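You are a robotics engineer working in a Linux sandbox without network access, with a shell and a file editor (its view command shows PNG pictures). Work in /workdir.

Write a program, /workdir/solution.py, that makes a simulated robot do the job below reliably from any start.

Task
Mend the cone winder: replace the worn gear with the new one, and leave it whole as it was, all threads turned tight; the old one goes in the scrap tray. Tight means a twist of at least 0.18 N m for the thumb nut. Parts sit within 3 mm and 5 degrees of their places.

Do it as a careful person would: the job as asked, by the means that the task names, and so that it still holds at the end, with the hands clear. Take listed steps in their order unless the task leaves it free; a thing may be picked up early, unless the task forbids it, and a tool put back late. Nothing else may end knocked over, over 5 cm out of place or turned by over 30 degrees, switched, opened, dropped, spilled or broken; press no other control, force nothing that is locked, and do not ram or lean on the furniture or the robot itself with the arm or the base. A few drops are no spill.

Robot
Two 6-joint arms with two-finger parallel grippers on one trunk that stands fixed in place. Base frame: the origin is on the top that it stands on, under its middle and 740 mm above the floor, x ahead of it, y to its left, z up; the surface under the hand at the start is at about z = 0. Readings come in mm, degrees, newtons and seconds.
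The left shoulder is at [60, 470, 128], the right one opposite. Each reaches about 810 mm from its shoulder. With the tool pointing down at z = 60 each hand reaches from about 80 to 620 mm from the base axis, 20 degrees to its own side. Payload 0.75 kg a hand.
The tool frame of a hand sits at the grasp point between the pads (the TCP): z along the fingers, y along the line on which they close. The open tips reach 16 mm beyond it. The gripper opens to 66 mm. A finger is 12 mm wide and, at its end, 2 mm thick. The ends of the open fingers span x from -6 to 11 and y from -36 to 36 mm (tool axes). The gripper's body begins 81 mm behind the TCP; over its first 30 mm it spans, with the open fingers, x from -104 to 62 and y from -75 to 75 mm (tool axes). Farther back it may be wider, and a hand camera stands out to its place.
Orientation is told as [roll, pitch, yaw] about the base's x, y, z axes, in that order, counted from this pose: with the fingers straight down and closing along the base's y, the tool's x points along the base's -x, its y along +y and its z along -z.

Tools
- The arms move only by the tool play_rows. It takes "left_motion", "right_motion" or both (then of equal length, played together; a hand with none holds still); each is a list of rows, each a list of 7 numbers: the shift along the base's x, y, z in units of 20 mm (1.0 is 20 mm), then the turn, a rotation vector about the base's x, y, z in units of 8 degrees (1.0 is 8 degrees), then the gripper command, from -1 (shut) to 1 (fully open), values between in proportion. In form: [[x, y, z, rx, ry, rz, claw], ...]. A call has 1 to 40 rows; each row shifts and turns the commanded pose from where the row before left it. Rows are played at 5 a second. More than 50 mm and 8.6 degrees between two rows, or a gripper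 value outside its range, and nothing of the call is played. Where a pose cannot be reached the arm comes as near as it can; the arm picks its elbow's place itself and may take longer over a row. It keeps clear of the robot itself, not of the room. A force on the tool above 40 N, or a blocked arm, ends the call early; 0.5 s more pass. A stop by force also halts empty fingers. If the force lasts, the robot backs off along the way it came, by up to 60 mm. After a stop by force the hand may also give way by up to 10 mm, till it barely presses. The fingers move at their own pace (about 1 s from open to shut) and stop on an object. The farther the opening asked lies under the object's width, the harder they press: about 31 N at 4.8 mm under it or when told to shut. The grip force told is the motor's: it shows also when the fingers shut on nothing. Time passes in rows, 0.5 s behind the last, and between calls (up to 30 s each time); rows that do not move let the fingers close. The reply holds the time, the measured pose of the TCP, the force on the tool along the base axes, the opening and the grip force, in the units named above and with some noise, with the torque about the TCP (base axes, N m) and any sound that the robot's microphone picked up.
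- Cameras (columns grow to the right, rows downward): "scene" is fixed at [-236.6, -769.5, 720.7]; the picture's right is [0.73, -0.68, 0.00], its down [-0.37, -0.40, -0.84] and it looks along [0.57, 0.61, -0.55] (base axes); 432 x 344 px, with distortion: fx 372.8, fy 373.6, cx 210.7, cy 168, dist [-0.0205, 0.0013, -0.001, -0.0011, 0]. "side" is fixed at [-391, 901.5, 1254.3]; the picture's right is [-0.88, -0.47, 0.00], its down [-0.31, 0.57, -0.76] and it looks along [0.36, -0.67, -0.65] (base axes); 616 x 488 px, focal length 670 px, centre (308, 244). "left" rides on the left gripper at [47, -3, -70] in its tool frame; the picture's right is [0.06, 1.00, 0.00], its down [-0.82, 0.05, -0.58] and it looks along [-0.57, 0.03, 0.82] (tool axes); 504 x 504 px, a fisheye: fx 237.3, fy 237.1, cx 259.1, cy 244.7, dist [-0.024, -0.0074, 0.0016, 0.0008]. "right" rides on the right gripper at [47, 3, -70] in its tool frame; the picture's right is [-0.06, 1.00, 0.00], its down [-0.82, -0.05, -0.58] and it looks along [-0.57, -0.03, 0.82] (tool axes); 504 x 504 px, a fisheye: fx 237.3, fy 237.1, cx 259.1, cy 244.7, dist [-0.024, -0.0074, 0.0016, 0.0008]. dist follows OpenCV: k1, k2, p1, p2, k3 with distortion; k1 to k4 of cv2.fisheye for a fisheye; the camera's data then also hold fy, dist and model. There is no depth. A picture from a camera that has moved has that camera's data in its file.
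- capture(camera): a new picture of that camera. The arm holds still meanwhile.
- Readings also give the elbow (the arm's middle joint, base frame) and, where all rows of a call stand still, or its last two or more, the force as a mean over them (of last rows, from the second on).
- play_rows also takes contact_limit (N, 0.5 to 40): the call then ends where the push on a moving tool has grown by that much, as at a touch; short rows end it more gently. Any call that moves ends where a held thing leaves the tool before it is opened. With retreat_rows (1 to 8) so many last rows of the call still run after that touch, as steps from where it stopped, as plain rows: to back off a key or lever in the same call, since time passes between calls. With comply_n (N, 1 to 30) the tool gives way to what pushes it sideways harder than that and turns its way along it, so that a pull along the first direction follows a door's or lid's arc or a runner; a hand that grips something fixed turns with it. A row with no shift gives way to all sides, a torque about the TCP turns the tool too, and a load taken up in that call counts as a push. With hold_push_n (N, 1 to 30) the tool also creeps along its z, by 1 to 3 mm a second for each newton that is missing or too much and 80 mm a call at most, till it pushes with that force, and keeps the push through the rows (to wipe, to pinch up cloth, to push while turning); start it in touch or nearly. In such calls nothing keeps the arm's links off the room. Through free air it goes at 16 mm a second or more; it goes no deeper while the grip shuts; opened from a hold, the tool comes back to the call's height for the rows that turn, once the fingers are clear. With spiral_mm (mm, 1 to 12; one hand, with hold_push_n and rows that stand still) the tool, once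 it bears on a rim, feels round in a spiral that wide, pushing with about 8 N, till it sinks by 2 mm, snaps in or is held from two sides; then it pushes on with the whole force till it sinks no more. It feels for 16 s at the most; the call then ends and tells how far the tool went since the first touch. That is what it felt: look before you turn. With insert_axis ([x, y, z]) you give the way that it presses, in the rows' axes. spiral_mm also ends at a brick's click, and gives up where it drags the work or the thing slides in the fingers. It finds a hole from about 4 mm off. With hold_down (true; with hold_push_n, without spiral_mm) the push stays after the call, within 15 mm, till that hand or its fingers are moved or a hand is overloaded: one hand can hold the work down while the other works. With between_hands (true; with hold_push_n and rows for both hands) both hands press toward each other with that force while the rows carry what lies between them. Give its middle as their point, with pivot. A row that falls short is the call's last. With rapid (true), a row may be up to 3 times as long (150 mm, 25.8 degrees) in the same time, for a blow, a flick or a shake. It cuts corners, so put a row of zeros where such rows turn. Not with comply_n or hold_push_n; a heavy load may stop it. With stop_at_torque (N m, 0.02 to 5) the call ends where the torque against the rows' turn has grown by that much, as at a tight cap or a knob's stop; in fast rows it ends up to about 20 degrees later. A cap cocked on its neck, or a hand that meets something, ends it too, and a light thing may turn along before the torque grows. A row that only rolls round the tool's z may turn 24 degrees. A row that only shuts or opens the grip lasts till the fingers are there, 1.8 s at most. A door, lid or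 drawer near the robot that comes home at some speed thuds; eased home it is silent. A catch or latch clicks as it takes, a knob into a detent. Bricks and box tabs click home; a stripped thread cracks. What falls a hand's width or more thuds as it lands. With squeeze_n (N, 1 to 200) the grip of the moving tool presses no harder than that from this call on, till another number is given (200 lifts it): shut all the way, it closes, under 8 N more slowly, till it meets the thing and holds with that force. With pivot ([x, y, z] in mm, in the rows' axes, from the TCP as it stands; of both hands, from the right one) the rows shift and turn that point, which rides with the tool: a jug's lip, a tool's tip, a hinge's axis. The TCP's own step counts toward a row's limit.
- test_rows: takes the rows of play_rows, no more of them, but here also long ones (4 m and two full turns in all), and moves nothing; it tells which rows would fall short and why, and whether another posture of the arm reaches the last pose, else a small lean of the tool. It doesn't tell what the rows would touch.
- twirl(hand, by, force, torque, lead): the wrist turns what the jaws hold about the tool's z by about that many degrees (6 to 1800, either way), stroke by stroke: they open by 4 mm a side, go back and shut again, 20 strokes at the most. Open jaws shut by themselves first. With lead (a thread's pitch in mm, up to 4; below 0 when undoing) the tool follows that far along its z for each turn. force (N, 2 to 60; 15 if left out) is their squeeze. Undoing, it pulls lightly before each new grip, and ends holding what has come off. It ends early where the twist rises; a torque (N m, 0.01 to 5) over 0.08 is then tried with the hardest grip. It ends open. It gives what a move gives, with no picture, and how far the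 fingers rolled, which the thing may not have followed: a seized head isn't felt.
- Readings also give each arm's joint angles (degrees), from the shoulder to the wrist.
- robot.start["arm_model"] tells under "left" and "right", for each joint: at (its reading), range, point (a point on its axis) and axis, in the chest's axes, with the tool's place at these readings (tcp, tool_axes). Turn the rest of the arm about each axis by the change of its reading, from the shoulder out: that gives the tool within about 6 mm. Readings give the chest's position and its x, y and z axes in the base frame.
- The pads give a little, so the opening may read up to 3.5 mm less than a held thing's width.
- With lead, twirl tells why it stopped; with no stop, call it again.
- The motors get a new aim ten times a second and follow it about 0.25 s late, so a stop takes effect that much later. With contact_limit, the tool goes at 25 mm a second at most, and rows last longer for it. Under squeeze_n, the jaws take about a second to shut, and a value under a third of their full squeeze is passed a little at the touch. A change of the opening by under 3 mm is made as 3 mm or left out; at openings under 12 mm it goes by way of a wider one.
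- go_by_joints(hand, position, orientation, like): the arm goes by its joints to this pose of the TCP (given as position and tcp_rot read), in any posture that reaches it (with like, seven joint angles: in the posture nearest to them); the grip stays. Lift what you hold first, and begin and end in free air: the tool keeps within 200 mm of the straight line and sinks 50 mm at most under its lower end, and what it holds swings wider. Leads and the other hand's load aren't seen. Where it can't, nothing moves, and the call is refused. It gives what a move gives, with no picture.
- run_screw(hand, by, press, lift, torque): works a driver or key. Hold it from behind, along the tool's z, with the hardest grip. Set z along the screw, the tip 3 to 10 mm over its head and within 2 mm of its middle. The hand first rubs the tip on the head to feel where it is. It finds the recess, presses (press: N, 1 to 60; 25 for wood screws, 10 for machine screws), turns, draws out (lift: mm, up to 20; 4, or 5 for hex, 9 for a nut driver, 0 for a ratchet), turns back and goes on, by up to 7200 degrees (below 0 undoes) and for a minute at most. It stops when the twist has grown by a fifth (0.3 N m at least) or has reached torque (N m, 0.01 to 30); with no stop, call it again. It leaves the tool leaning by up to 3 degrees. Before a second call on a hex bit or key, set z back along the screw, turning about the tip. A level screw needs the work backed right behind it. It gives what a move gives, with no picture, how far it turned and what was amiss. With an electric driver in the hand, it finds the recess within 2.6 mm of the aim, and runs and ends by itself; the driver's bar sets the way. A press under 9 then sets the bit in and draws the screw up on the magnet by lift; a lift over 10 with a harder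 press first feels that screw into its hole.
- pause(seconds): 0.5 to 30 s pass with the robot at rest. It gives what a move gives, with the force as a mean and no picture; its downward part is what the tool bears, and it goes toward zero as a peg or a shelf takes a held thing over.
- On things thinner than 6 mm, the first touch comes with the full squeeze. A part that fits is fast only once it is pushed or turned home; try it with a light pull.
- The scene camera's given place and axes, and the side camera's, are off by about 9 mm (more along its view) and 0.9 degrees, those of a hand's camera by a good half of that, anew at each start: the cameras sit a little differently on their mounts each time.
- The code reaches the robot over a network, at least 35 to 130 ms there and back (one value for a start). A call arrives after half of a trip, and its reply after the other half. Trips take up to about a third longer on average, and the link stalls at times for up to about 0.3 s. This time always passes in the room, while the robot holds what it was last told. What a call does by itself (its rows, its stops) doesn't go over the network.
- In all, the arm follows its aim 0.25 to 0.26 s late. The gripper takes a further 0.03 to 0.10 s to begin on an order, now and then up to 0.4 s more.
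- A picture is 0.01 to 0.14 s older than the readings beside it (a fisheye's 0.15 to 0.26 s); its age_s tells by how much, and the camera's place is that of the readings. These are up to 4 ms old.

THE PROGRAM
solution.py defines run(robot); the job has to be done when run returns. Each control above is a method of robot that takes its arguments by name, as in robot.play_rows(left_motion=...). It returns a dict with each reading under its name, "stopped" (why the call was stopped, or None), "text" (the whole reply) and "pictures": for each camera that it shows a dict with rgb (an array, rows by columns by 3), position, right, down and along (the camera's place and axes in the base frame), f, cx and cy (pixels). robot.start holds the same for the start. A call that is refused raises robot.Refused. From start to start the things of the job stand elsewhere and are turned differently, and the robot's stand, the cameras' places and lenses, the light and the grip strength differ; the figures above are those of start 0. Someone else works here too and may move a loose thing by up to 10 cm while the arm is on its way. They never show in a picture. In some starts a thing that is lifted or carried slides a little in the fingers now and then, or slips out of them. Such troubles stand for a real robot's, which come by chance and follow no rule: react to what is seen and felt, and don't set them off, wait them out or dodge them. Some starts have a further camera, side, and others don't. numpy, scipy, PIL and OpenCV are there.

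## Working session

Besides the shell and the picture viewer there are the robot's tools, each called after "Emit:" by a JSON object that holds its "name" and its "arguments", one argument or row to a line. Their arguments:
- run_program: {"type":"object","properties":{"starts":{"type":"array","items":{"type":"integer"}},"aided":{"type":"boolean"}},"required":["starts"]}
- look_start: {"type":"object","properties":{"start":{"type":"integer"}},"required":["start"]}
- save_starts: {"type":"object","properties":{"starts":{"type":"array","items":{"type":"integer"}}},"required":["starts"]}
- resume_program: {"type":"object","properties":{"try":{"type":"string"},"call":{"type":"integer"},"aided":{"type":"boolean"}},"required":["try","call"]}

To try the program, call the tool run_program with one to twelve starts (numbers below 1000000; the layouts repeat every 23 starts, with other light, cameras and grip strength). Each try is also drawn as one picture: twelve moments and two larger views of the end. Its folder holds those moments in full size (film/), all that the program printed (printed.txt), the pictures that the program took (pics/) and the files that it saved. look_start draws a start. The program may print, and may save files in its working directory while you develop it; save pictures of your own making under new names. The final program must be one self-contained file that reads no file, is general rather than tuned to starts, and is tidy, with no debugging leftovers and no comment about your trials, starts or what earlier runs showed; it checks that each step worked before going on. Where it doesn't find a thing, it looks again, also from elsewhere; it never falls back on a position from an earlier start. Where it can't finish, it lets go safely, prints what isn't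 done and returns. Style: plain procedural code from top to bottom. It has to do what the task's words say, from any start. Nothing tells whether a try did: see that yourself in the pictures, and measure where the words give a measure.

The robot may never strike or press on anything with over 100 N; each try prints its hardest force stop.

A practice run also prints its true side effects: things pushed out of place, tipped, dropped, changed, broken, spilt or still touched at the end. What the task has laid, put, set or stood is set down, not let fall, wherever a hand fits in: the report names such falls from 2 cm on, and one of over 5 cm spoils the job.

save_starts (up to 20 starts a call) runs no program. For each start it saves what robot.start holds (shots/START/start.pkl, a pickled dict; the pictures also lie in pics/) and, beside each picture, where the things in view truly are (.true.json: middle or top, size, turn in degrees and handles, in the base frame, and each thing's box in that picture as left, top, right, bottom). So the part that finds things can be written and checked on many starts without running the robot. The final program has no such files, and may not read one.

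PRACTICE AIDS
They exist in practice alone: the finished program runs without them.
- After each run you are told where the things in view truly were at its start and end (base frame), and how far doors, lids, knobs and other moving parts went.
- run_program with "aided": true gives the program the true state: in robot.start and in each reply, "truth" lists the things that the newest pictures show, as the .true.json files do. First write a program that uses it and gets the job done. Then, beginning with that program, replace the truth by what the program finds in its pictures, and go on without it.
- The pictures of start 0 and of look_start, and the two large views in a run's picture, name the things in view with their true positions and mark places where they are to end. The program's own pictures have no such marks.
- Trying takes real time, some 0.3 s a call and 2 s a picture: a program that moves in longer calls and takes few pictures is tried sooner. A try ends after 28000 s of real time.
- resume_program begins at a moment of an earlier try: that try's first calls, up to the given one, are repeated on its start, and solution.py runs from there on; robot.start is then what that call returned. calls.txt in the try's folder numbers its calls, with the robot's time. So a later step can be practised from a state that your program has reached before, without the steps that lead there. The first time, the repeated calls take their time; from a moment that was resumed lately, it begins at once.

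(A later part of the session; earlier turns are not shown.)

Emit:
{"name": "run_program", "arguments": {
  "starts": [648,649,650,651,652,653,654,655,656,657,658,659],
  "aided": true
}}

```text
start 648: the program ran to its end; ended at 1075 s after 660 calls; force stops 0; side effects: none; picture: runs/069_start648/film.png
truly, at the start (base frame, mm): drive gear middle [255.0, 82.0, 58.0], turned -90.0 degrees; spindle gear middle [255.0, -40.0, 58.0], turned -90.0 degrees; new gear middle [186.0, -207.0, 23.0], turned 177.0 degrees; bridge plate middle [255.0, 30.0, 62.0], turned -90.0 degrees; thumb nut middle [255.0, 10.0, 75.0], turned -90.0 degrees; winding head middle [255.0, -40.0, 104.0], turned -90.0 degrees; winder crank middle [255.0, 99.0, 96.0], turned -90.0 degrees; worn gear middle [255.0, 10.0, 44.0], turned -84.0 degrees; scrap tray top [270.0, -340.0, 15.0], turned -90.0 degrees; cone winder base middle [255.0, 30.0, 44.0], turned -90.0 degrees; cone winder project board middle [320.0, -70.0, 6.0], turned -90.0 degrees; scrap tray middle [270.0, -340.0, 22.0], turned -90.0 degrees; blue t-shirt middle [422.0, 421.0, 34.0], its own corners (two of the hem, then the upper outer ends) [[422.0, 352.0, 2.0], [422.0, 409.0, 1.0], [516.0, 450.0, 1.0], [340.0, 362.0, 5.0]], the middle of its top edge [427.0, 512.0, 2.0], 21% lying open; paper tape roll middle [650.0, 220.0, 8.0], turned -90.0 degrees; cone winder leaflet middle [586.0, -409.0, 133.0], turned -89.0 degrees; ribbon reel middle [640.0, 315.0, 11.0], turned -20.0 degrees
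truly, at the end (base frame, mm): drive gear middle [254.0, 83.0, 58.0], turned -92.0 degrees; spindle gear middle [254.0, -39.0, 58.0], turned -91.0 degrees; new gear middle [255.0, 11.0, 44.0], turned 174.0 degrees; bridge plate middle [254.0, 31.0, 62.0], turned -90.0 degrees; thumb nut middle [254.0, 11.0, 75.0], turned 15.0 degrees; winding head middle [254.0, -39.0, 103.0], turned -90.0 degrees; winder crank middle [255.0, 100.0, 96.0], turned -90.0 degrees; worn gear middle [269.0, -339.0, 27.0], turned -87.0 degrees; scrap tray top [270.0, -340.0, 15.0], turned -90.0 degrees; scrap tray middle [270.0, -340.0, 22.0], turned -90.0 degrees; cone winder project board middle [320.0, -70.0, 6.0], turned -90.0 degrees; cone winder base middle [254.0, 31.0, 44.0], turned -90.0 degrees; blue t-shirt middle [422.0, 421.0, 34.0], its own corners (two of the hem, then the upper outer ends) [[422.0, 352.0, 2.0], [422.0, 409.0, 1.0], [516.0, 450.0, 1.0], [340.0, 362.0, 5.0]], the middle of its top edge [427.0, 512.0, 2.0], 21% lying open; cone winder leaflet middle [586.0, -409.0, 133.0], turned -89.0 degrees; ribbon reel middle [640.0, 315.0, 11.0], turned -20.0 degrees; paper tape roll middle [650.0, 220.0, 8.0], turned -90.0 degrees
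[438] Mishap: the bridge has slipped out of the fingers
[548] Mishap: the new gear has slipped out of the fingers
[617] Mishap: the bridge has slipped out of the fingers
[1075] The cone winder is mended, and the worn gear is in the scrap tray.

start 649: the program ran to its end; ended at 1337 s after 783 calls; force stops 0; side effects: none; picture: runs/069_start649/film.png
truly, at the start (base frame, mm): drive gear middle [255.0, 82.0, 58.0], turned -90.0 degrees; spindle gear middle [255.0, -40.0, 58.0], turned -90.0 degrees; new gear middle [240.0, -200.0, 23.0], turned -90.0 degrees; bridge plate middle [255.0, 30.0, 62.0], turned -90.0 degrees; thumb nut middle [255.0, 10.0, 75.0], turned -90.0 degrees; winding head middle [255.0, -40.0, 104.0], turned -90.0 degrees; winder crank middle [255.0, 99.0, 96.0], turned -90.0 degrees; worn gear middle [255.0, 10.0, 44.0], turned -84.0 degrees; scrap tray top [270.0, -340.0, 15.0], turned -90.0 degrees; cone winder leaflet middle [577.0, -378.0, 133.0], turned -89.0 degrees; cone winder base middle [255.0, 30.0, 44.0], turned -90.0 degrees; scrap tray middle [270.0, -340.0, 22.0], turned -90.0 degrees; cone winder project board middle [320.0, -70.0, 6.0], turned -90.0 degrees; blue t-shirt middle [422.0, 421.0, 34.0], its own corners (two of the hem, then the upper outer ends) [[422.0, 352.0, 2.0], [422.0, 409.0, 1.0], [516.0, 450.0, 1.0], [340.0, 362.0, 5.0]], the middle of its top edge [427.0, 512.0, 2.0], 21% lying open; paper tape roll middle [650.0, 220.0, 8.0], turned -90.0 degrees; thread spool middle [797.0, -325.0, 77.0], turned -2.0 degrees
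truly, at the end (base frame, mm): drive gear middle [256.0, 81.0, 58.0], turned -91.0 degrees; spindle gear middle [255.0, -41.0, 58.0], turned -90.0 degrees; new gear middle [256.0, 10.0, 44.0], turned -94.0 degrees; bridge plate middle [255.0, 30.0, 62.0], turned -91.0 degrees; thumb nut middle [255.0, 9.0, 75.0], turned 53.0 degrees; winding head middle [255.0, -41.0, 103.0], turned -90.0 degrees; winder crank middle [256.0, 98.0, 96.0], turned -90.0 degrees; worn gear middle [270.0, -341.0, 27.0], turned -84.0 degrees; scrap tray top [270.0, -340.0, 15.0], turned -90.0 degrees; scrap tray middle [270.0, -340.0, 22.0], turned -90.0 degrees; cone winder project board middle [320.0, -70.0, 6.0], turned -90.0 degrees; cone winder base middle [255.0, 29.0, 44.0], turned -90.0 degrees; blue t-shirt middle [422.0, 421.0, 34.0], its own corners (two of the hem, then the upper outer ends) [[422.0, 352.0, 2.0], [422.0, 409.0, 1.0], [516.0, 450.0, 1.0], [340.0, 362.0, 5.0]], the middle of its top edge [427.0, 512.0, 2.0], 21% lying open; cone winder leaflet middle [577.0, -378.0, 133.0], turned -89.0 degrees; ribbon reel middle [640.0, 315.0, 11.0], turned -20.0 degrees; paper tape roll middle [650.0, 220.0, 8.0], turned -90.0 degrees
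[518] Mishap: the new gear has slipped out of the fingers
[587] Mishap: the bridge has slipped out of the fingers
[704] Mishap: the nut has slipped out of the fingers
[733] Mishap: the nut is not where it was
[758] Mishap: the nut is not where it was
[784] Mishap: the nut is not where it was
[1337] The cone winder is mended, and the worn gear is in the scrap tray.

start 650: the program ran to its end; ended at 462 s after 236 calls; force stops 0; side effects: none; picture: runs/069_start650/film.png
truly, at the start (base frame, mm): drive gear middle [255.0, 82.0, 58.0], turned -90.0 degrees; spindle gear middle [255.0, -40.0, 58.0], turned -90.0 degrees; new gear middle [174.0, -173.0, 22.0], turned -114.0 degrees; bridge plate middle [255.0, 30.0, 62.0], turned -90.0 degrees; thumb nut middle [255.0, 10.0, 75.0], turned -90.0 degrees; winding head middle [255.0, -40.0, 104.0], turned -90.0 degrees; winder crank middle [255.0, 99.0, 96.0], turned -90.0 degrees; worn gear middle [255.0, 10.0, 44.0], turned -84.0 degrees; scrap tray top [304.0, -251.0, 15.0], turned 172.0 degrees; scrap tray middle [304.0, -251.0, 22.0], turned 172.0 degrees; cone winder base middle [255.0, 30.0, 44.0], turned -90.0 degrees; cone winder project board middle [320.0, -70.0, 6.0], turned -90.0 degrees; cone winder leaflet middle [581.0, -390.0, 133.0], turned -92.0 degrees
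truly, at the end (base frame, mm): drive gear middle [254.0, 83.0, 58.0], turned -91.0 degrees; spindle gear middle [253.0, -39.0, 58.0], turned -90.0 degrees; new gear middle [174.0, -173.0, 22.0], turned -113.0 degrees; bridge plate middle [254.0, 31.0, 62.0], turned -90.0 degrees; thumb nut middle [259.0, 30.0, 75.0], turned -51.0 degrees; winding head middle [356.0, -139.0, 46.0], turned -90.0 degrees; winder crank middle [251.0, 218.0, 33.0], turned 4.0 degrees; worn gear middle [254.0, 11.0, 44.0], turned -85.0 degrees; scrap tray top [304.0, -251.0, 15.0], turned 172.0 degrees; scrap tray middle [304.0, -251.0, 22.0], turned 172.0 degrees; cone winder project board middle [320.0, -70.0, 6.0], turned -90.0 degrees; cone winder base middle [254.0, 31.0, 44.0], turned -90.0 degrees; blue t-shirt middle [422.0, 421.0, 34.0], its own corners (two of the hem, then the upper outer ends) [[422.0, 352.0, 2.0], [422.0, 409.0, 1.0], [516.0, 450.0, 1.0], [340.0, 362.0, 5.0]], the middle of its top edge [427.0, 512.0, 2.0], 21% lying open; cone winder leaflet middle [581.0, -390.0, 133.0], turned -92.0 degrees; ribbon reel middle [640.0, 315.0, 11.0], turned -20.0 degrees; paper tape roll middle [650.0, 220.0, 8.0], turned -90.0 degrees
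[421] Mishap: the nut has slipped out of the fingers
[462] Stopped, as neither hand can get at the nut. Not done: take the nut off; take the bridge off; put the worn gear in the tray; put the new gear in; put

start 651: the program ran to its end; ended at 1107 s after 672 calls; force stops 0; side effects: none; picture: runs/069_start651/film.png
truly, at the start (base frame, mm): drive gear middle [255.0, 82.0, 58.0], turned -90.0 degrees; spindle gear middle [255.0, -40.0, 58.0], turned -90.0 degrees; new gear middle [168.0, -217.0, 20.0], turned -3.0 degrees; bridge plate middle [255.0, 30.0, 62.0], turned -90.0 degrees; thumb nut middle [255.0, 10.0, 75.0], turned -90.0 degrees; winding head middle [255.0, -40.0, 104.0], turned -90.0 degrees; winder crank middle [255.0, 99.0, 96.0], turned -90.0 degrees; worn gear middle [255.0, 10.0, 44.0], turned -84.0 degrees; scrap tray top [304.0, -225.0, 15.0], turned -173.0 degrees; scrap tray middle [304.0, -225.0, 22.0], turned -173.0 degrees; cone winder base middle [255.0, 30.0, 44.0], turned -90.0 degrees; cone winder project board middle [320.0, -70.0, 6.0], turned -90.0 degrees; cone winder leaflet middle [578.0, -417.0, 133.0], turned -90.0 degrees; blue t-shirt middle [422.0, 421.0, 34.0], its own corners (two of the hem, then the upper outer ends) [[422.0, 352.0, 2.0], [422.0, 409.0, 1.0], [516.0, 450.0, 1.0], [340.0, 362.0, 5.0]], the middle of its top edge [427.0, 512.0, 2.0], 21% lying open; paper tape roll middle [650.0, 220.0, 8.0], turned -90.0 degrees; ribbon reel middle [640.0, 315.0, 11.0], turned -20.0 degrees
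truly, at the end (base frame, mm): drive gear middle [255.0, 83.0, 58.0], turned -91.0 degrees; spindle gear middle [254.0, -39.0, 58.0], turned -92.0 degrees; new gear middle [255.0, 11.0, 44.0], turned -16.0 degrees; bridge plate middle [254.0, 31.0, 62.0], turned -90.0 degrees; thumb nut middle [254.0, 11.0, 75.0], turned -70.0 degrees; winding head middle [254.0, -39.0, 103.0], turned -90.0 degrees; winder crank middle [255.0, 100.0, 96.0], turned -90.0 degrees; worn gear middle [304.0, -225.0, 27.0], turned -85.0 degrees; scrap tray top [304.0, -225.0, 15.0], turned -173.0 degrees; scrap tray middle [304.0, -225.0, 22.0], turned -173.0 degrees; cone winder project board middle [320.0, -70.0, 6.0], turned -90.0 degrees; cone winder base middle [254.0, 31.0, 44.0], turned -90.0 degrees; blue t-shirt middle [422.0, 421.0, 34.0], its own corners (two of the hem, then the upper outer ends) [[422.0, 352.0, 2.0], [422.0, 409.0, 1.0], [516.0, 450.0, 1.0], [340.0, 362.0, 5.0]], the middle of its top edge [427.0, 512.0, 2.0], 21% lying open; cone winder leaflet middle [578.0, -417.0, 133.0], turned -90.0 degrees; ribbon reel middle [640.0, 315.0, 11.0], turned -20.0 degrees; paper tape roll middle [650.0, 220.0, 8.0], turned -90.0 degrees
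[470] Mishap: the bridge has slipped out of the fingers
[582] Mishap: the new gear has slipped out of the fingers
[701] Mishap: the nut has slipped out of the fingers
[1107] The cone winder is mended, and the worn gear is in the scrap tray.

start 652: the program ran to its end; ended at 1209 s after 732 calls; force stops 0; side effects: none; picture: runs/069_start652/film.png
truly, at the start (base frame, mm): drive gear middle [255.0, 82.0, 58.0], turned -90.0 degrees; spindle gear middle [255.0, -40.0, 58.0], turned -90.0 degrees; new gear middle [171.0, -212.0, 21.0], turned 118.0 degrees; bridge plate middle [255.0, 30.0, 62.0], turned -90.0 degrees; thumb nut middle [255.0, 10.0, 75.0], turned -90.0 degrees; winding head middle [255.0, -40.0, 104.0], turned -90.0 degrees; winder crank middle [255.0, 99.0, 96.0], turned -90.0 degrees; worn gear middle [255.0, 10.0, 44.0], turned -84.0 degrees; scrap tray top [270.0, -340.0, 15.0], turned -90.0 degrees; cone winder base middle [255.0, 30.0, 44.0], turned -90.0 degrees; cone winder project board middle [320.0, -70.0, 6.0], turned -90.0 degrees; scrap tray middle [270.0, -340.0, 22.0], turned -90.0 degrees; cone winder leaflet middle [589.0, -390.0, 133.0], turned -90.0 degrees; blue t-shirt middle [422.0, 421.0, 34.0], its own corners (two of the hem, then the upper outer ends) [[422.0, 352.0, 2.0], [422.0, 409.0, 1.0], [516.0, 450.0, 1.0], [340.0, 362.0, 5.0]], the middle of its top edge [427.0, 512.0, 2.0], 21% lying open; paper tape roll middle [650.0, 220.0, 8.0], turned -90.0 degrees; ribbon reel middle [640.0, 315.0, 11.0], turned -20.0 degrees
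truly, at the end (base frame, mm): drive gear middle [255.0, 82.0, 58.0], turned -90.0 degrees; spindle gear middle [255.0, -40.0, 58.0], turned -91.0 degrees; new gear middle [255.0, 10.0, 44.0], turned 40.0 degrees; bridge plate middle [256.0, 30.0, 62.0], turned -90.0 degrees; thumb nut middle [255.0, 10.0, 75.0], turned 109.0 degrees; winding head middle [255.0, -40.0, 103.0], turned -91.0 degrees; winder crank middle [256.0, 99.0, 96.0], turned -91.0 degrees; worn gear middle [271.0, -340.0, 27.0], turned -92.0 degrees; scrap tray top [270.0, -340.0, 15.0], turned -90.0 degrees; scrap tray middle [270.0, -340.0, 22.0], turned -90.0 degrees; cone winder project board middle [320.0, -70.0, 6.0], turned -90.0 degrees; cone winder base middle [255.0, 30.0, 44.0], turned -90.0 degrees; blue t-shirt middle [422.0, 421.0, 34.0], its own corners (two of the hem, then the upper outer ends) [[422.0, 352.0, 2.0], [422.0, 409.0, 1.0], [516.0, 450.0, 1.0], [340.0, 362.0, 5.0]], the middle of its top edge [427.0, 512.0, 2.0], 21% lying open; cone winder leaflet middle [589.0, -390.0, 133.0], turned -90.0 degrees; ribbon reel middle [640.0, 315.0, 11.0], turned -20.0 degrees; paper tape roll middle [650.0, 220.0, 8.0], turned -90.0 degrees
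[199] Mishap: the crank has slipped out of the fingers
[524] Mishap: the worn gear has slipped out of the fingers
[733] Mishap: the nut has slipped out of the fingers
[1208] The cone winder is mended, and the worn gear is in the scrap tray.

start 653: the program ran to its end; ended at 1122 s after 687 calls; force stops 0; side effects: none; picture: runs/069_start653/film.png
truly, at the start (base frame, mm): drive gear middle [205.0, 132.0, 58.0], turned -90.0 degrees; spindle gear middle [205.0, 10.0, 58.0], turned -90.0 degrees; new gear middle [138.0, -124.0, 23.0], turned 19.0 degrees; bridge plate middle [205.0, 80.0, 62.0], turned -90.0 degrees; thumb nut middle [205.0, 60.0, 75.0], turned -90.0 degrees; winding head middle [205.0, 10.0, 104.0], turned -90.0 degrees; winder crank middle [205.0, 149.0, 96.0], turned -90.0 degrees; worn gear middle [205.0, 60.0, 44.0], turned -84.0 degrees; scrap tray top [220.0, -290.0, 15.0], turned -90.0 degrees; cone winder project board middle [270.0, -20.0, 6.0], turned -90.0 degrees; cone winder base middle [205.0, 80.0, 44.0], turned -90.0 degrees; scrap tray middle [220.0, -290.0, 22.0], turned -90.0 degrees; cone winder leaflet middle [531.0, -393.0, 133.0], turned -89.0 degrees; paper tape roll middle [600.0, 270.0, 8.0], turned -90.0 degrees; blue t-shirt middle [372.0, 471.0, 34.0], its own corners (two of the hem, then the upper outer ends) [[372.0, 402.0, 2.0], [372.0, 459.0, 1.0], [466.0, 500.0, 1.0], [290.0, 412.0, 5.0]], the middle of its top edge [377.0, 562.0, 2.0], 21% lying open; ribbon reel middle [590.0, 365.0, 11.0], turned -20.0 degrees
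truly, at the end (base frame, mm): drive gear middle [205.0, 132.0, 58.0], turned -91.0 degrees; spindle gear middle [205.0, 10.0, 58.0], turned -91.0 degrees; new gear middle [205.0, 60.0, 44.0], turned 19.0 degrees; bridge plate middle [205.0, 81.0, 62.0], turned -90.0 degrees; thumb nut middle [205.0, 60.0, 75.0], turned 8.0 degrees; winding head middle [205.0, 10.0, 103.0], turned -17.0 degrees; winder crank middle [205.0, 149.0, 96.0], turned -90.0 degrees; worn gear middle [219.0, -290.0, 27.0], turned -98.0 degrees; scrap tray top [220.0, -290.0, 15.0], turned -90.0 degrees; scrap tray middle [220.0, -290.0, 22.0], turned -90.0 degrees; cone winder project board middle [270.0, -20.0, 6.0], turned -90.0 degrees; cone winder base middle [205.0, 80.0, 44.0], turned -90.0 degrees; blue t-shirt middle [372.0, 471.0, 34.0], its own corners (two of the hem, then the upper outer ends) [[372.0, 402.0, 2.0], [372.0, 459.0, 1.0], [466.0, 500.0, 1.0], [290.0, 412.0, 5.0]], the middle of its top edge [377.0, 562.0, 2.0], 21% lying open; cone winder leaflet middle [531.0, -393.0, 133.0], turned -89.0 degrees; ribbon reel middle [590.0, 365.0, 11.0], turned -20.0 degrees; paper tape roll middle [600.0, 270.0, 8.0], turned -90.0 degrees
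[153] Mishap: the head has slipped out of the fingers
[543] Mishap: the worn gear has slipped out of the fingers
[707] Mishap: the nut has slipped out of the fingers
[1122] The cone winder is mended, and the worn gear is in the scrap tray.

start 654: the program ran to its end; ended at 230 s after 109 calls; force stops 0; side effects: none; picture: runs/069_start654/film.png
truly, at the start (base frame, mm): drive gear middle [255.0, 82.0, 58.0], turned -90.0 degrees; spindle gear middle [255.0, -40.0, 58.0], turned -90.0 degrees; new gear middle [145.0, -168.0, 12.0], turned -125.0 degrees; bridge plate middle [255.0, 30.0, 62.0], turned -90.0 degrees; thumb nut middle [255.0, 10.0, 75.0], turned -90.0 degrees; winding head middle [255.0, -40.0, 104.0], turned -90.0 degrees; winder crank middle [255.0, 99.0, 96.0], turned -90.0 degrees; worn gear middle [255.0, 10.0, 44.0], turned -84.0 degrees; scrap tray top [270.0, -340.0, 15.0], turned -90.0 degrees; cone winder base middle [255.0, 30.0, 44.0], turned -90.0 degrees; scrap tray middle [270.0, -340.0, 22.0], turned -90.0 degrees; cone winder project board middle [320.0, -70.0, 6.0], turned -90.0 degrees; cone winder leaflet middle [585.0, -390.0, 133.0], turned -90.0 degrees; paper tape roll middle [650.0, 220.0, 8.0], turned -90.0 degrees; blue t-shirt middle [422.0, 421.0, 34.0], its own corners (two of the hem, then the upper outer ends) [[422.0, 352.0, 2.0], [422.0, 409.0, 1.0], [516.0, 450.0, 1.0], [340.0, 362.0, 5.0]], the middle of its top edge [427.0, 512.0, 2.0], 21% lying open
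truly, at the end (base frame, mm): drive gear middle [255.0, 82.0, 58.0], turned -90.0 degrees; spindle gear middle [255.0, -40.0, 58.0], turned -88.0 degrees; new gear middle [145.0, -168.0, 12.0], turned -125.0 degrees; bridge plate middle [255.0, 30.0, 62.0], turned -90.0 degrees; thumb nut middle [255.0, 10.0, 75.0], turned -90.0 degrees; winding head middle [83.0, -1.0, 18.0], turned -50.0 degrees; winder crank middle [255.0, 99.0, 96.0], turned -90.0 degrees; worn gear middle [255.0, 10.0, 44.0], turned -84.0 degrees; scrap tray top [270.0, -340.0, 15.0], turned -90.0 degrees; scrap tray middle [270.0, -340.0, 22.0], turned -90.0 degrees; cone winder project board middle [320.0, -70.0, 6.0], turned -90.0 degrees; cone winder base middle [255.0, 30.0, 44.0], turned -90.0 degrees; blue t-shirt middle [422.0, 421.0, 34.0], its own corners (two of the hem, then the upper outer ends) [[422.0, 352.0, 2.0], [422.0, 409.0, 1.0], [516.0, 450.0, 1.0], [340.0, 362.0, 5.0]], the middle of its top edge [427.0, 512.0, 2.0], 21% lying open; cone winder leaflet middle [585.0, -390.0, 133.0], turned -90.0 degrees; paper tape roll middle [650.0, 220.0, 8.0], turned -90.0 degrees; yarn cake middle [630.0, 430.0, 30.0], turned -70.0 degrees
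[156] Mishap: the head has slipped out of the fingers
[230] Stopped, as neither hand can get at the head. Not done: take the head off; take the crank off; take the nut off; take the bridge off; put the worn gea

start 655: the program ran to its end; ended at 1099 s after 683 calls; force stops 0; side effects: none; picture: runs/069_start655/film.png
truly, at the start (base frame, mm): drive gear middle [255.0, 82.0, 58.0], turned -90.0 degrees; spindle gear middle [255.0, -40.0, 58.0], turned -90.0 degrees; new gear middle [155.0, -245.0, 18.0], turned -80.0 degrees; bridge plate middle [255.0, 30.0, 62.0], turned -90.0 degrees; thumb nut middle [255.0, 10.0, 75.0], turned -90.0 degrees; winding head middle [255.0, -40.0, 104.0], turned -90.0 degrees; winder crank middle [255.0, 99.0, 96.0], turned -90.0 degrees; worn gear middle [255.0, 10.0, 44.0], turned -84.0 degrees; scrap tray top [270.0, -340.0, 15.0], turned -90.0 degrees; cone winder base middle [255.0, 30.0, 44.0], turned -90.0 degrees; cone winder project board middle [320.0, -70.0, 6.0], turned -90.0 degrees; scrap tray middle [270.0, -340.0, 22.0], turned -90.0 degrees; cone winder leaflet middle [577.0, -378.0, 133.0], turned -89.0 degrees; paper tape roll middle [650.0, 220.0, 8.0], turned -90.0 degrees; blue t-shirt middle [422.0, 421.0, 34.0], its own corners (two of the hem, then the upper outer ends) [[422.0, 352.0, 2.0], [422.0, 409.0, 1.0], [516.0, 450.0, 1.0], [340.0, 362.0, 5.0]], the middle of its top edge [427.0, 512.0, 2.0], 21% lying open; ribbon reel middle [640.0, 315.0, 11.0], turned -20.0 degrees
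truly, at the end (base frame, mm): drive gear middle [255.0, 81.0, 58.0], turned -91.0 degrees; spindle gear middle [255.0, -41.0, 58.0], turned -91.0 degrees; new gear middle [255.0, 9.0, 44.0], turned -144.0 degrees; bridge plate middle [255.0, 29.0, 62.0], turned -90.0 degrees; thumb nut middle [255.0, 9.0, 75.0], turned 7.0 degrees; winding head middle [255.0, -41.0, 103.0], turned -90.0 degrees; winder crank middle [255.0, 98.0, 96.0], turned -90.0 degrees; worn gear middle [269.0, -341.0, 27.0], turned -86.0 degrees; scrap tray top [270.0, -341.0, 15.0], turned -90.0 degrees; scrap tray middle [270.0, -341.0, 22.0], turned -90.0 degrees; cone winder project board middle [320.0, -71.0, 6.0], turned -90.0 degrees; cone winder base middle [255.0, 29.0, 44.0], turned -90.0 degrees; blue t-shirt middle [422.0, 421.0, 34.0], its own corners (two of the hem, then the upper outer ends) [[422.0, 352.0, 2.0], [422.0, 409.0, 1.0], [516.0, 450.0, 1.0], [340.0, 362.0, 5.0]], the middle of its top edge [427.0, 512.0, 2.0], 21% lying open; cone winder leaflet middle [577.0, -378.0, 133.0], turned -89.0 degrees; ribbon reel middle [640.0, 315.0, 11.0], turned -20.0 degrees; paper tape roll middle [650.0, 220.0, 8.0], turned -90.0 degrees
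[206] Mishap: the crank has slipped out of the fingers
[602] Mishap: the new gear has slipped out of the fingers
[966] Mishap: the head has slipped out of the fingers
[1099] The cone winder is mended, and the worn gear is in the scrap tray.

start 656: the program ran to its end; ended at 1351 s after 764 calls; force stops 0; side effects: none; picture: runs/069_start656/film.png
truly, at the start (base frame, mm): drive gear middle [255.0, 82.0, 58.0], turned -90.0 degrees; spindle gear middle [255.0, -40.0, 58.0], turned -90.0 degrees; new gear middle [210.0, -172.0, 23.0], turned -22.0 degrees; bridge plate middle [255.0, 30.0, 62.0], turned -90.0 degrees; thumb nut middle [255.0, 10.0, 75.0], turned -90.0 degrees; winding head middle [255.0, -40.0, 104.0], turned -90.0 degrees; winder crank middle [255.0, 99.0, 96.0], turned -90.0 degrees; worn gear middle [255.0, 10.0, 44.0], turned -84.0 degrees; scrap tray top [270.0, -340.0, 15.0], turned -90.0 degrees; cone winder base middle [255.0, 30.0, 44.0], turned -90.0 degrees; cone winder project board middle [320.0, -70.0, 6.0], turned -90.0 degrees; scrap tray middle [270.0, -340.0, 22.0], turned -90.0 degrees; blue t-shirt middle [422.0, 421.0, 34.0], its own corners (two of the hem, then the upper outer ends) [[422.0, 352.0, 2.0], [422.0, 409.0, 1.0], [516.0, 450.0, 1.0], [340.0, 362.0, 5.0]], the middle of its top edge [427.0, 512.0, 2.0], 21% lying open; cone winder leaflet middle [575.0, -397.0, 133.0], turned -89.0 degrees; paper tape roll middle [650.0, 220.0, 8.0], turned -90.0 degrees; ribbon reel middle [640.0, 315.0, 11.0], turned -20.0 degrees
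truly, at the end (base frame, mm): drive gear middle [255.0, 82.0, 58.0], turned -90.0 degrees; spindle gear middle [255.0, -40.0, 58.0], turned -91.0 degrees; new gear middle [255.0, 10.0, 44.0], turned -22.0 degrees; bridge plate middle [255.0, 31.0, 62.0], turned -90.0 degrees; thumb nut middle [255.0, 10.0, 75.0], turned 110.0 degrees; winding head middle [255.0, -40.0, 103.0], turned -91.0 degrees; winder crank middle [255.0, 99.0, 96.0], turned -90.0 degrees; worn gear middle [270.0, -340.0, 27.0], turned 146.0 degrees; scrap tray top [270.0, -340.0, 15.0], turned -90.0 degrees; scrap tray middle [270.0, -340.0, 22.0], turned -90.0 degrees; cone winder project board middle [320.0, -70.0, 6.0], turned -90.0 degrees; cone winder base middle [255.0, 30.0, 44.0], turned -90.0 degrees; blue t-shirt middle [422.0, 421.0, 34.0], its own corners (two of the hem, then the upper outer ends) [[422.0, 352.0, 2.0], [422.0, 409.0, 1.0], [516.0, 450.0, 1.0], [340.0, 362.0, 5.0]], the middle of its top edge [427.0, 512.0, 2.0], 21% lying open; cone winder leaflet middle [575.0, -397.0, 133.0], turned -89.0 degrees; ribbon reel middle [640.0, 315.0, 11.0], turned -20.0 degrees; paper tape roll middle [650.0, 220.0, 8.0], turned -90.0 degrees
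[429] Mishap: the nut has slipped out of the fingers
[567] Mishap: the worn gear has slipped out of the fingers
[844] Mishap: the bridge has slipped out of the fingers
[1351] The cone winder is mended, and the worn gear is in the scrap tray.

start 657: the program ran to its end; ended at 1223 s after 722 calls; force stops 0; side effects: none; picture: runs/069_start657/film.png
truly, at the start (base frame, mm): drive gear middle [205.0, 132.0, 58.0], turned -90.0 degrees; spindle gear middle [205.0, 10.0, 58.0], turned -90.0 degrees; new gear middle [168.0, -166.0, 23.0], turned -54.0 degrees; bridge plate middle [205.0, 80.0, 62.0], turned -90.0 degrees; thumb nut middle [205.0, 60.0, 75.0], turned -90.0 degrees; winding head middle [205.0, 10.0, 104.0], turned -90.0 degrees; winder crank middle [205.0, 149.0, 96.0], turned -90.0 degrees; worn gear middle [205.0, 60.0, 44.0], turned -84.0 degrees; scrap tray top [220.0, -290.0, 15.0], turned -90.0 degrees; scrap tray middle [220.0, -290.0, 22.0], turned -90.0 degrees; cone winder project board middle [270.0, -20.0, 6.0], turned -90.0 degrees; cone winder base middle [205.0, 80.0, 44.0], turned -90.0 degrees; paper tape roll middle [600.0, 270.0, 8.0], turned -90.0 degrees; blue t-shirt middle [372.0, 471.0, 34.0], its own corners (two of the hem, then the upper outer ends) [[372.0, 402.0, 2.0], [372.0, 459.0, 1.0], [466.0, 500.0, 1.0], [290.0, 412.0, 5.0]], the middle of its top edge [377.0, 562.0, 2.0], 21% lying open; cone winder leaflet middle [531.0, -382.0, 133.0], turned -90.0 degrees; ribbon reel middle [590.0, 365.0, 11.0], turned -20.0 degrees
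truly, at the end (base frame, mm): drive gear middle [204.0, 133.0, 58.0], turned -90.0 degrees; spindle gear middle [204.0, 11.0, 58.0], turned -90.0 degrees; new gear middle [204.0, 61.0, 44.0], turned -55.0 degrees; bridge plate middle [205.0, 81.0, 62.0], turned -90.0 degrees; thumb nut middle [204.0, 61.0, 75.0], turned 5.0 degrees; winding head middle [204.0, 11.0, 103.0], turned -94.0 degrees; winder crank middle [205.0, 150.0, 96.0], turned -91.0 degrees; worn gear middle [221.0, -289.0, 27.0], turned -86.0 degrees; scrap tray top [220.0, -289.0, 15.0], turned -90.0 degrees; scrap tray middle [220.0, -289.0, 22.0], turned -90.0 degrees; cone winder project board middle [270.0, -19.0, 6.0], turned -90.0 degrees; cone winder base middle [204.0, 81.0, 44.0], turned -90.0 degrees; blue t-shirt middle [372.0, 471.0, 34.0], its own corners (two of the hem, then the upper outer ends) [[372.0, 402.0, 2.0], [372.0, 459.0, 1.0], [466.0, 500.0, 1.0], [290.0, 412.0, 5.0]], the middle of its top edge [377.0, 562.0, 2.0], 21% lying open; cone winder leaflet middle [531.0, -382.0, 133.0], turned -90.0 degrees; ribbon reel middle [590.0, 365.0, 11.0], turned -20.0 degrees; paper tape roll middle [600.0, 270.0, 8.0], turned -90.0 degrees
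[187] Mishap: the crank has slipped out of the fingers
[626] Mishap: the bridge has slipped out of the fingers
[827] Mishap: the left arm was stopped on its way (stopped in row 1 (left hand): the held thing left the tool; the commanded pose is now the measured one)
[1223] The cone winder is mended, and the worn gear is in the scrap tray.

start 658: the program ran to its end; ended at 1164 s after 717 calls; force stops 0; side effects: none; picture: runs/069_start658/film.png
truly, at the start (base frame, mm): drive gear middle [255.0, 82.0, 58.0], turned -90.0 degrees; spindle gear middle [255.0, -40.0, 58.0], turned -90.0 degrees; new gear middle [175.0, -182.0, 22.0], turned 102.0 degrees; bridge plate middle [255.0, 30.0, 62.0], turned -90.0 degrees; thumb nut middle [255.0, 10.0, 75.0], turned -90.0 degrees; winding head middle [255.0, -40.0, 104.0], turned -90.0 degrees; winder crank middle [255.0, 99.0, 96.0], turned -90.0 degrees; worn gear middle [255.0, 10.0, 44.0], turned -84.0 degrees; scrap tray top [270.0, -340.0, 15.0], turned -90.0 degrees; cone winder base middle [255.0, 30.0, 44.0], turned -90.0 degrees; scrap tray middle [270.0, -340.0, 22.0], turned -90.0 degrees; cone winder project board middle [320.0, -70.0, 6.0], turned -90.0 degrees; cone winder leaflet middle [585.0, -379.0, 133.0], turned -89.0 degrees; blue t-shirt middle [422.0, 421.0, 34.0], its own corners (two of the hem, then the upper outer ends) [[422.0, 352.0, 2.0], [422.0, 409.0, 1.0], [516.0, 450.0, 1.0], [340.0, 362.0, 5.0]], the middle of its top edge [427.0, 512.0, 2.0], 21% lying open; paper tape roll middle [650.0, 220.0, 8.0], turned -90.0 degrees; ribbon reel middle [640.0, 315.0, 11.0], turned -20.0 degrees
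truly, at the end (base frame, mm): drive gear middle [254.0, 83.0, 58.0], turned -91.0 degrees; spindle gear middle [254.0, -39.0, 58.0], turned -91.0 degrees; new gear middle [254.0, 11.0, 44.0], turned 30.0 degrees; bridge plate middle [254.0, 31.0, 62.0], turned -90.0 degrees; thumb nut middle [254.0, 11.0, 75.0], turned 15.0 degrees; winding head middle [254.0, -38.0, 103.0], turned -91.0 degrees; winder crank middle [254.0, 100.0, 96.0], turned -90.0 degrees; worn gear middle [270.0, -338.0, 27.0], turned -88.0 degrees; scrap tray top [270.0, -339.0, 15.0], turned -90.0 degrees; scrap tray middle [270.0, -339.0, 22.0], turned -90.0 degrees; cone winder project board middle [320.0, -69.0, 6.0], turned -90.0 degrees; cone winder base middle [255.0, 31.0, 44.0], turned -90.0 degrees; blue t-shirt middle [422.0, 421.0, 34.0], its own corners (two of the hem, then the upper outer ends) [[422.0, 352.0, 2.0], [422.0, 409.0, 1.0], [516.0, 450.0, 1.0], [340.0, 362.0, 5.0]], the middle of its top edge [427.0, 512.0, 2.0], 21% lying open; cone winder leaflet middle [585.0, -379.0, 133.0], turned -89.0 degrees; ribbon reel middle [640.0, 315.0, 11.0], turned -20.0 degrees; yarn cake middle [630.0, 430.0, 30.0], turned -70.0 degrees
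[214] Mishap: the crank has slipped out of the fingers
[492] Mishap: the bridge has slipped out of the fingers
[686] Mishap: the nut has slipped out of the fingers
[1164] The cone winder is mended, and the worn gear is in the scrap tray.

start 659: the program ran to its end; ended at 1191 s after 691 calls; force stops 0; side effects: none; picture: runs/069_start659/film.png
truly, at the start (base frame, mm): drive gear middle [255.0, 82.0, 58.0], turned -90.0 degrees; spindle gear middle [255.0, -40.0, 58.0], turned -90.0 degrees; new gear middle [221.0, -198.0, 23.0], turned 28.0 degrees; bridge plate middle [255.0, 30.0, 62.0], turned -90.0 degrees; thumb nut middle [255.0, 10.0, 75.0], turned -90.0 degrees; winding head middle [255.0, -40.0, 104.0], turned -90.0 degrees; winder crank middle [255.0, 99.0, 96.0], turned -90.0 degrees; worn gear middle [255.0, 10.0, 44.0], turned -84.0 degrees; scrap tray top [270.0, -340.0, 15.0], turned -90.0 degrees; cone winder base middle [255.0, 30.0, 44.0], turned -90.0 degrees; cone winder project board middle [320.0, -70.0, 6.0], turned -90.0 degrees; scrap tray middle [270.0, -340.0, 22.0], turned -90.0 degrees; cone winder leaflet middle [585.0, -415.0, 133.0], turned -91.0 degrees
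truly, at the end (base frame, mm): drive gear middle [254.0, 83.0, 58.0], turned -90.0 degrees; spindle gear middle [254.0, -39.0, 58.0], turned -91.0 degrees; new gear middle [254.0, 11.0, 44.0], turned 32.0 degrees; bridge plate middle [254.0, 31.0, 62.0], turned -90.0 degrees; thumb nut middle [254.0, 11.0, 75.0], turned -139.0 degrees; winding head middle [254.0, -39.0, 103.0], turned -52.0 degrees; winder crank middle [254.0, 100.0, 96.0], turned -89.0 degrees; worn gear middle [270.0, -340.0, 27.0], turned -96.0 degrees; scrap tray top [270.0, -339.0, 15.0], turned -90.0 degrees; scrap tray middle [270.0, -339.0, 22.0], turned -90.0 degrees; cone winder project board middle [320.0, -69.0, 6.0], turned -90.0 degrees; cone winder base middle [254.0, 31.0, 44.0], turned -90.0 degrees; blue t-shirt middle [422.0, 421.0, 34.0], its own corners (two of the hem, then the upper outer ends) [[422.0, 352.0, 2.0], [422.0, 409.0, 1.0], [516.0, 450.0, 1.0], [340.0, 362.0, 5.0]], the middle of its top edge [427.0, 512.0, 2.0], 21% lying open; cone winder leaflet middle [585.0, -415.0, 133.0], turned -91.0 degrees; ribbon reel middle [640.0, 315.0, 11.0], turned -20.0 degrees; paper tape roll middle [650.0, 220.0, 8.0], turned -90.0 degrees
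[452] Mishap: the bridge has slipped out of the fingers
[527] Mishap: the worn gear has slipped out of the fingers
[962] Mishap: the head has slipped out of the fingers
[1191] The cone winder is mended, and the worn gear is in the scrap tray.
```

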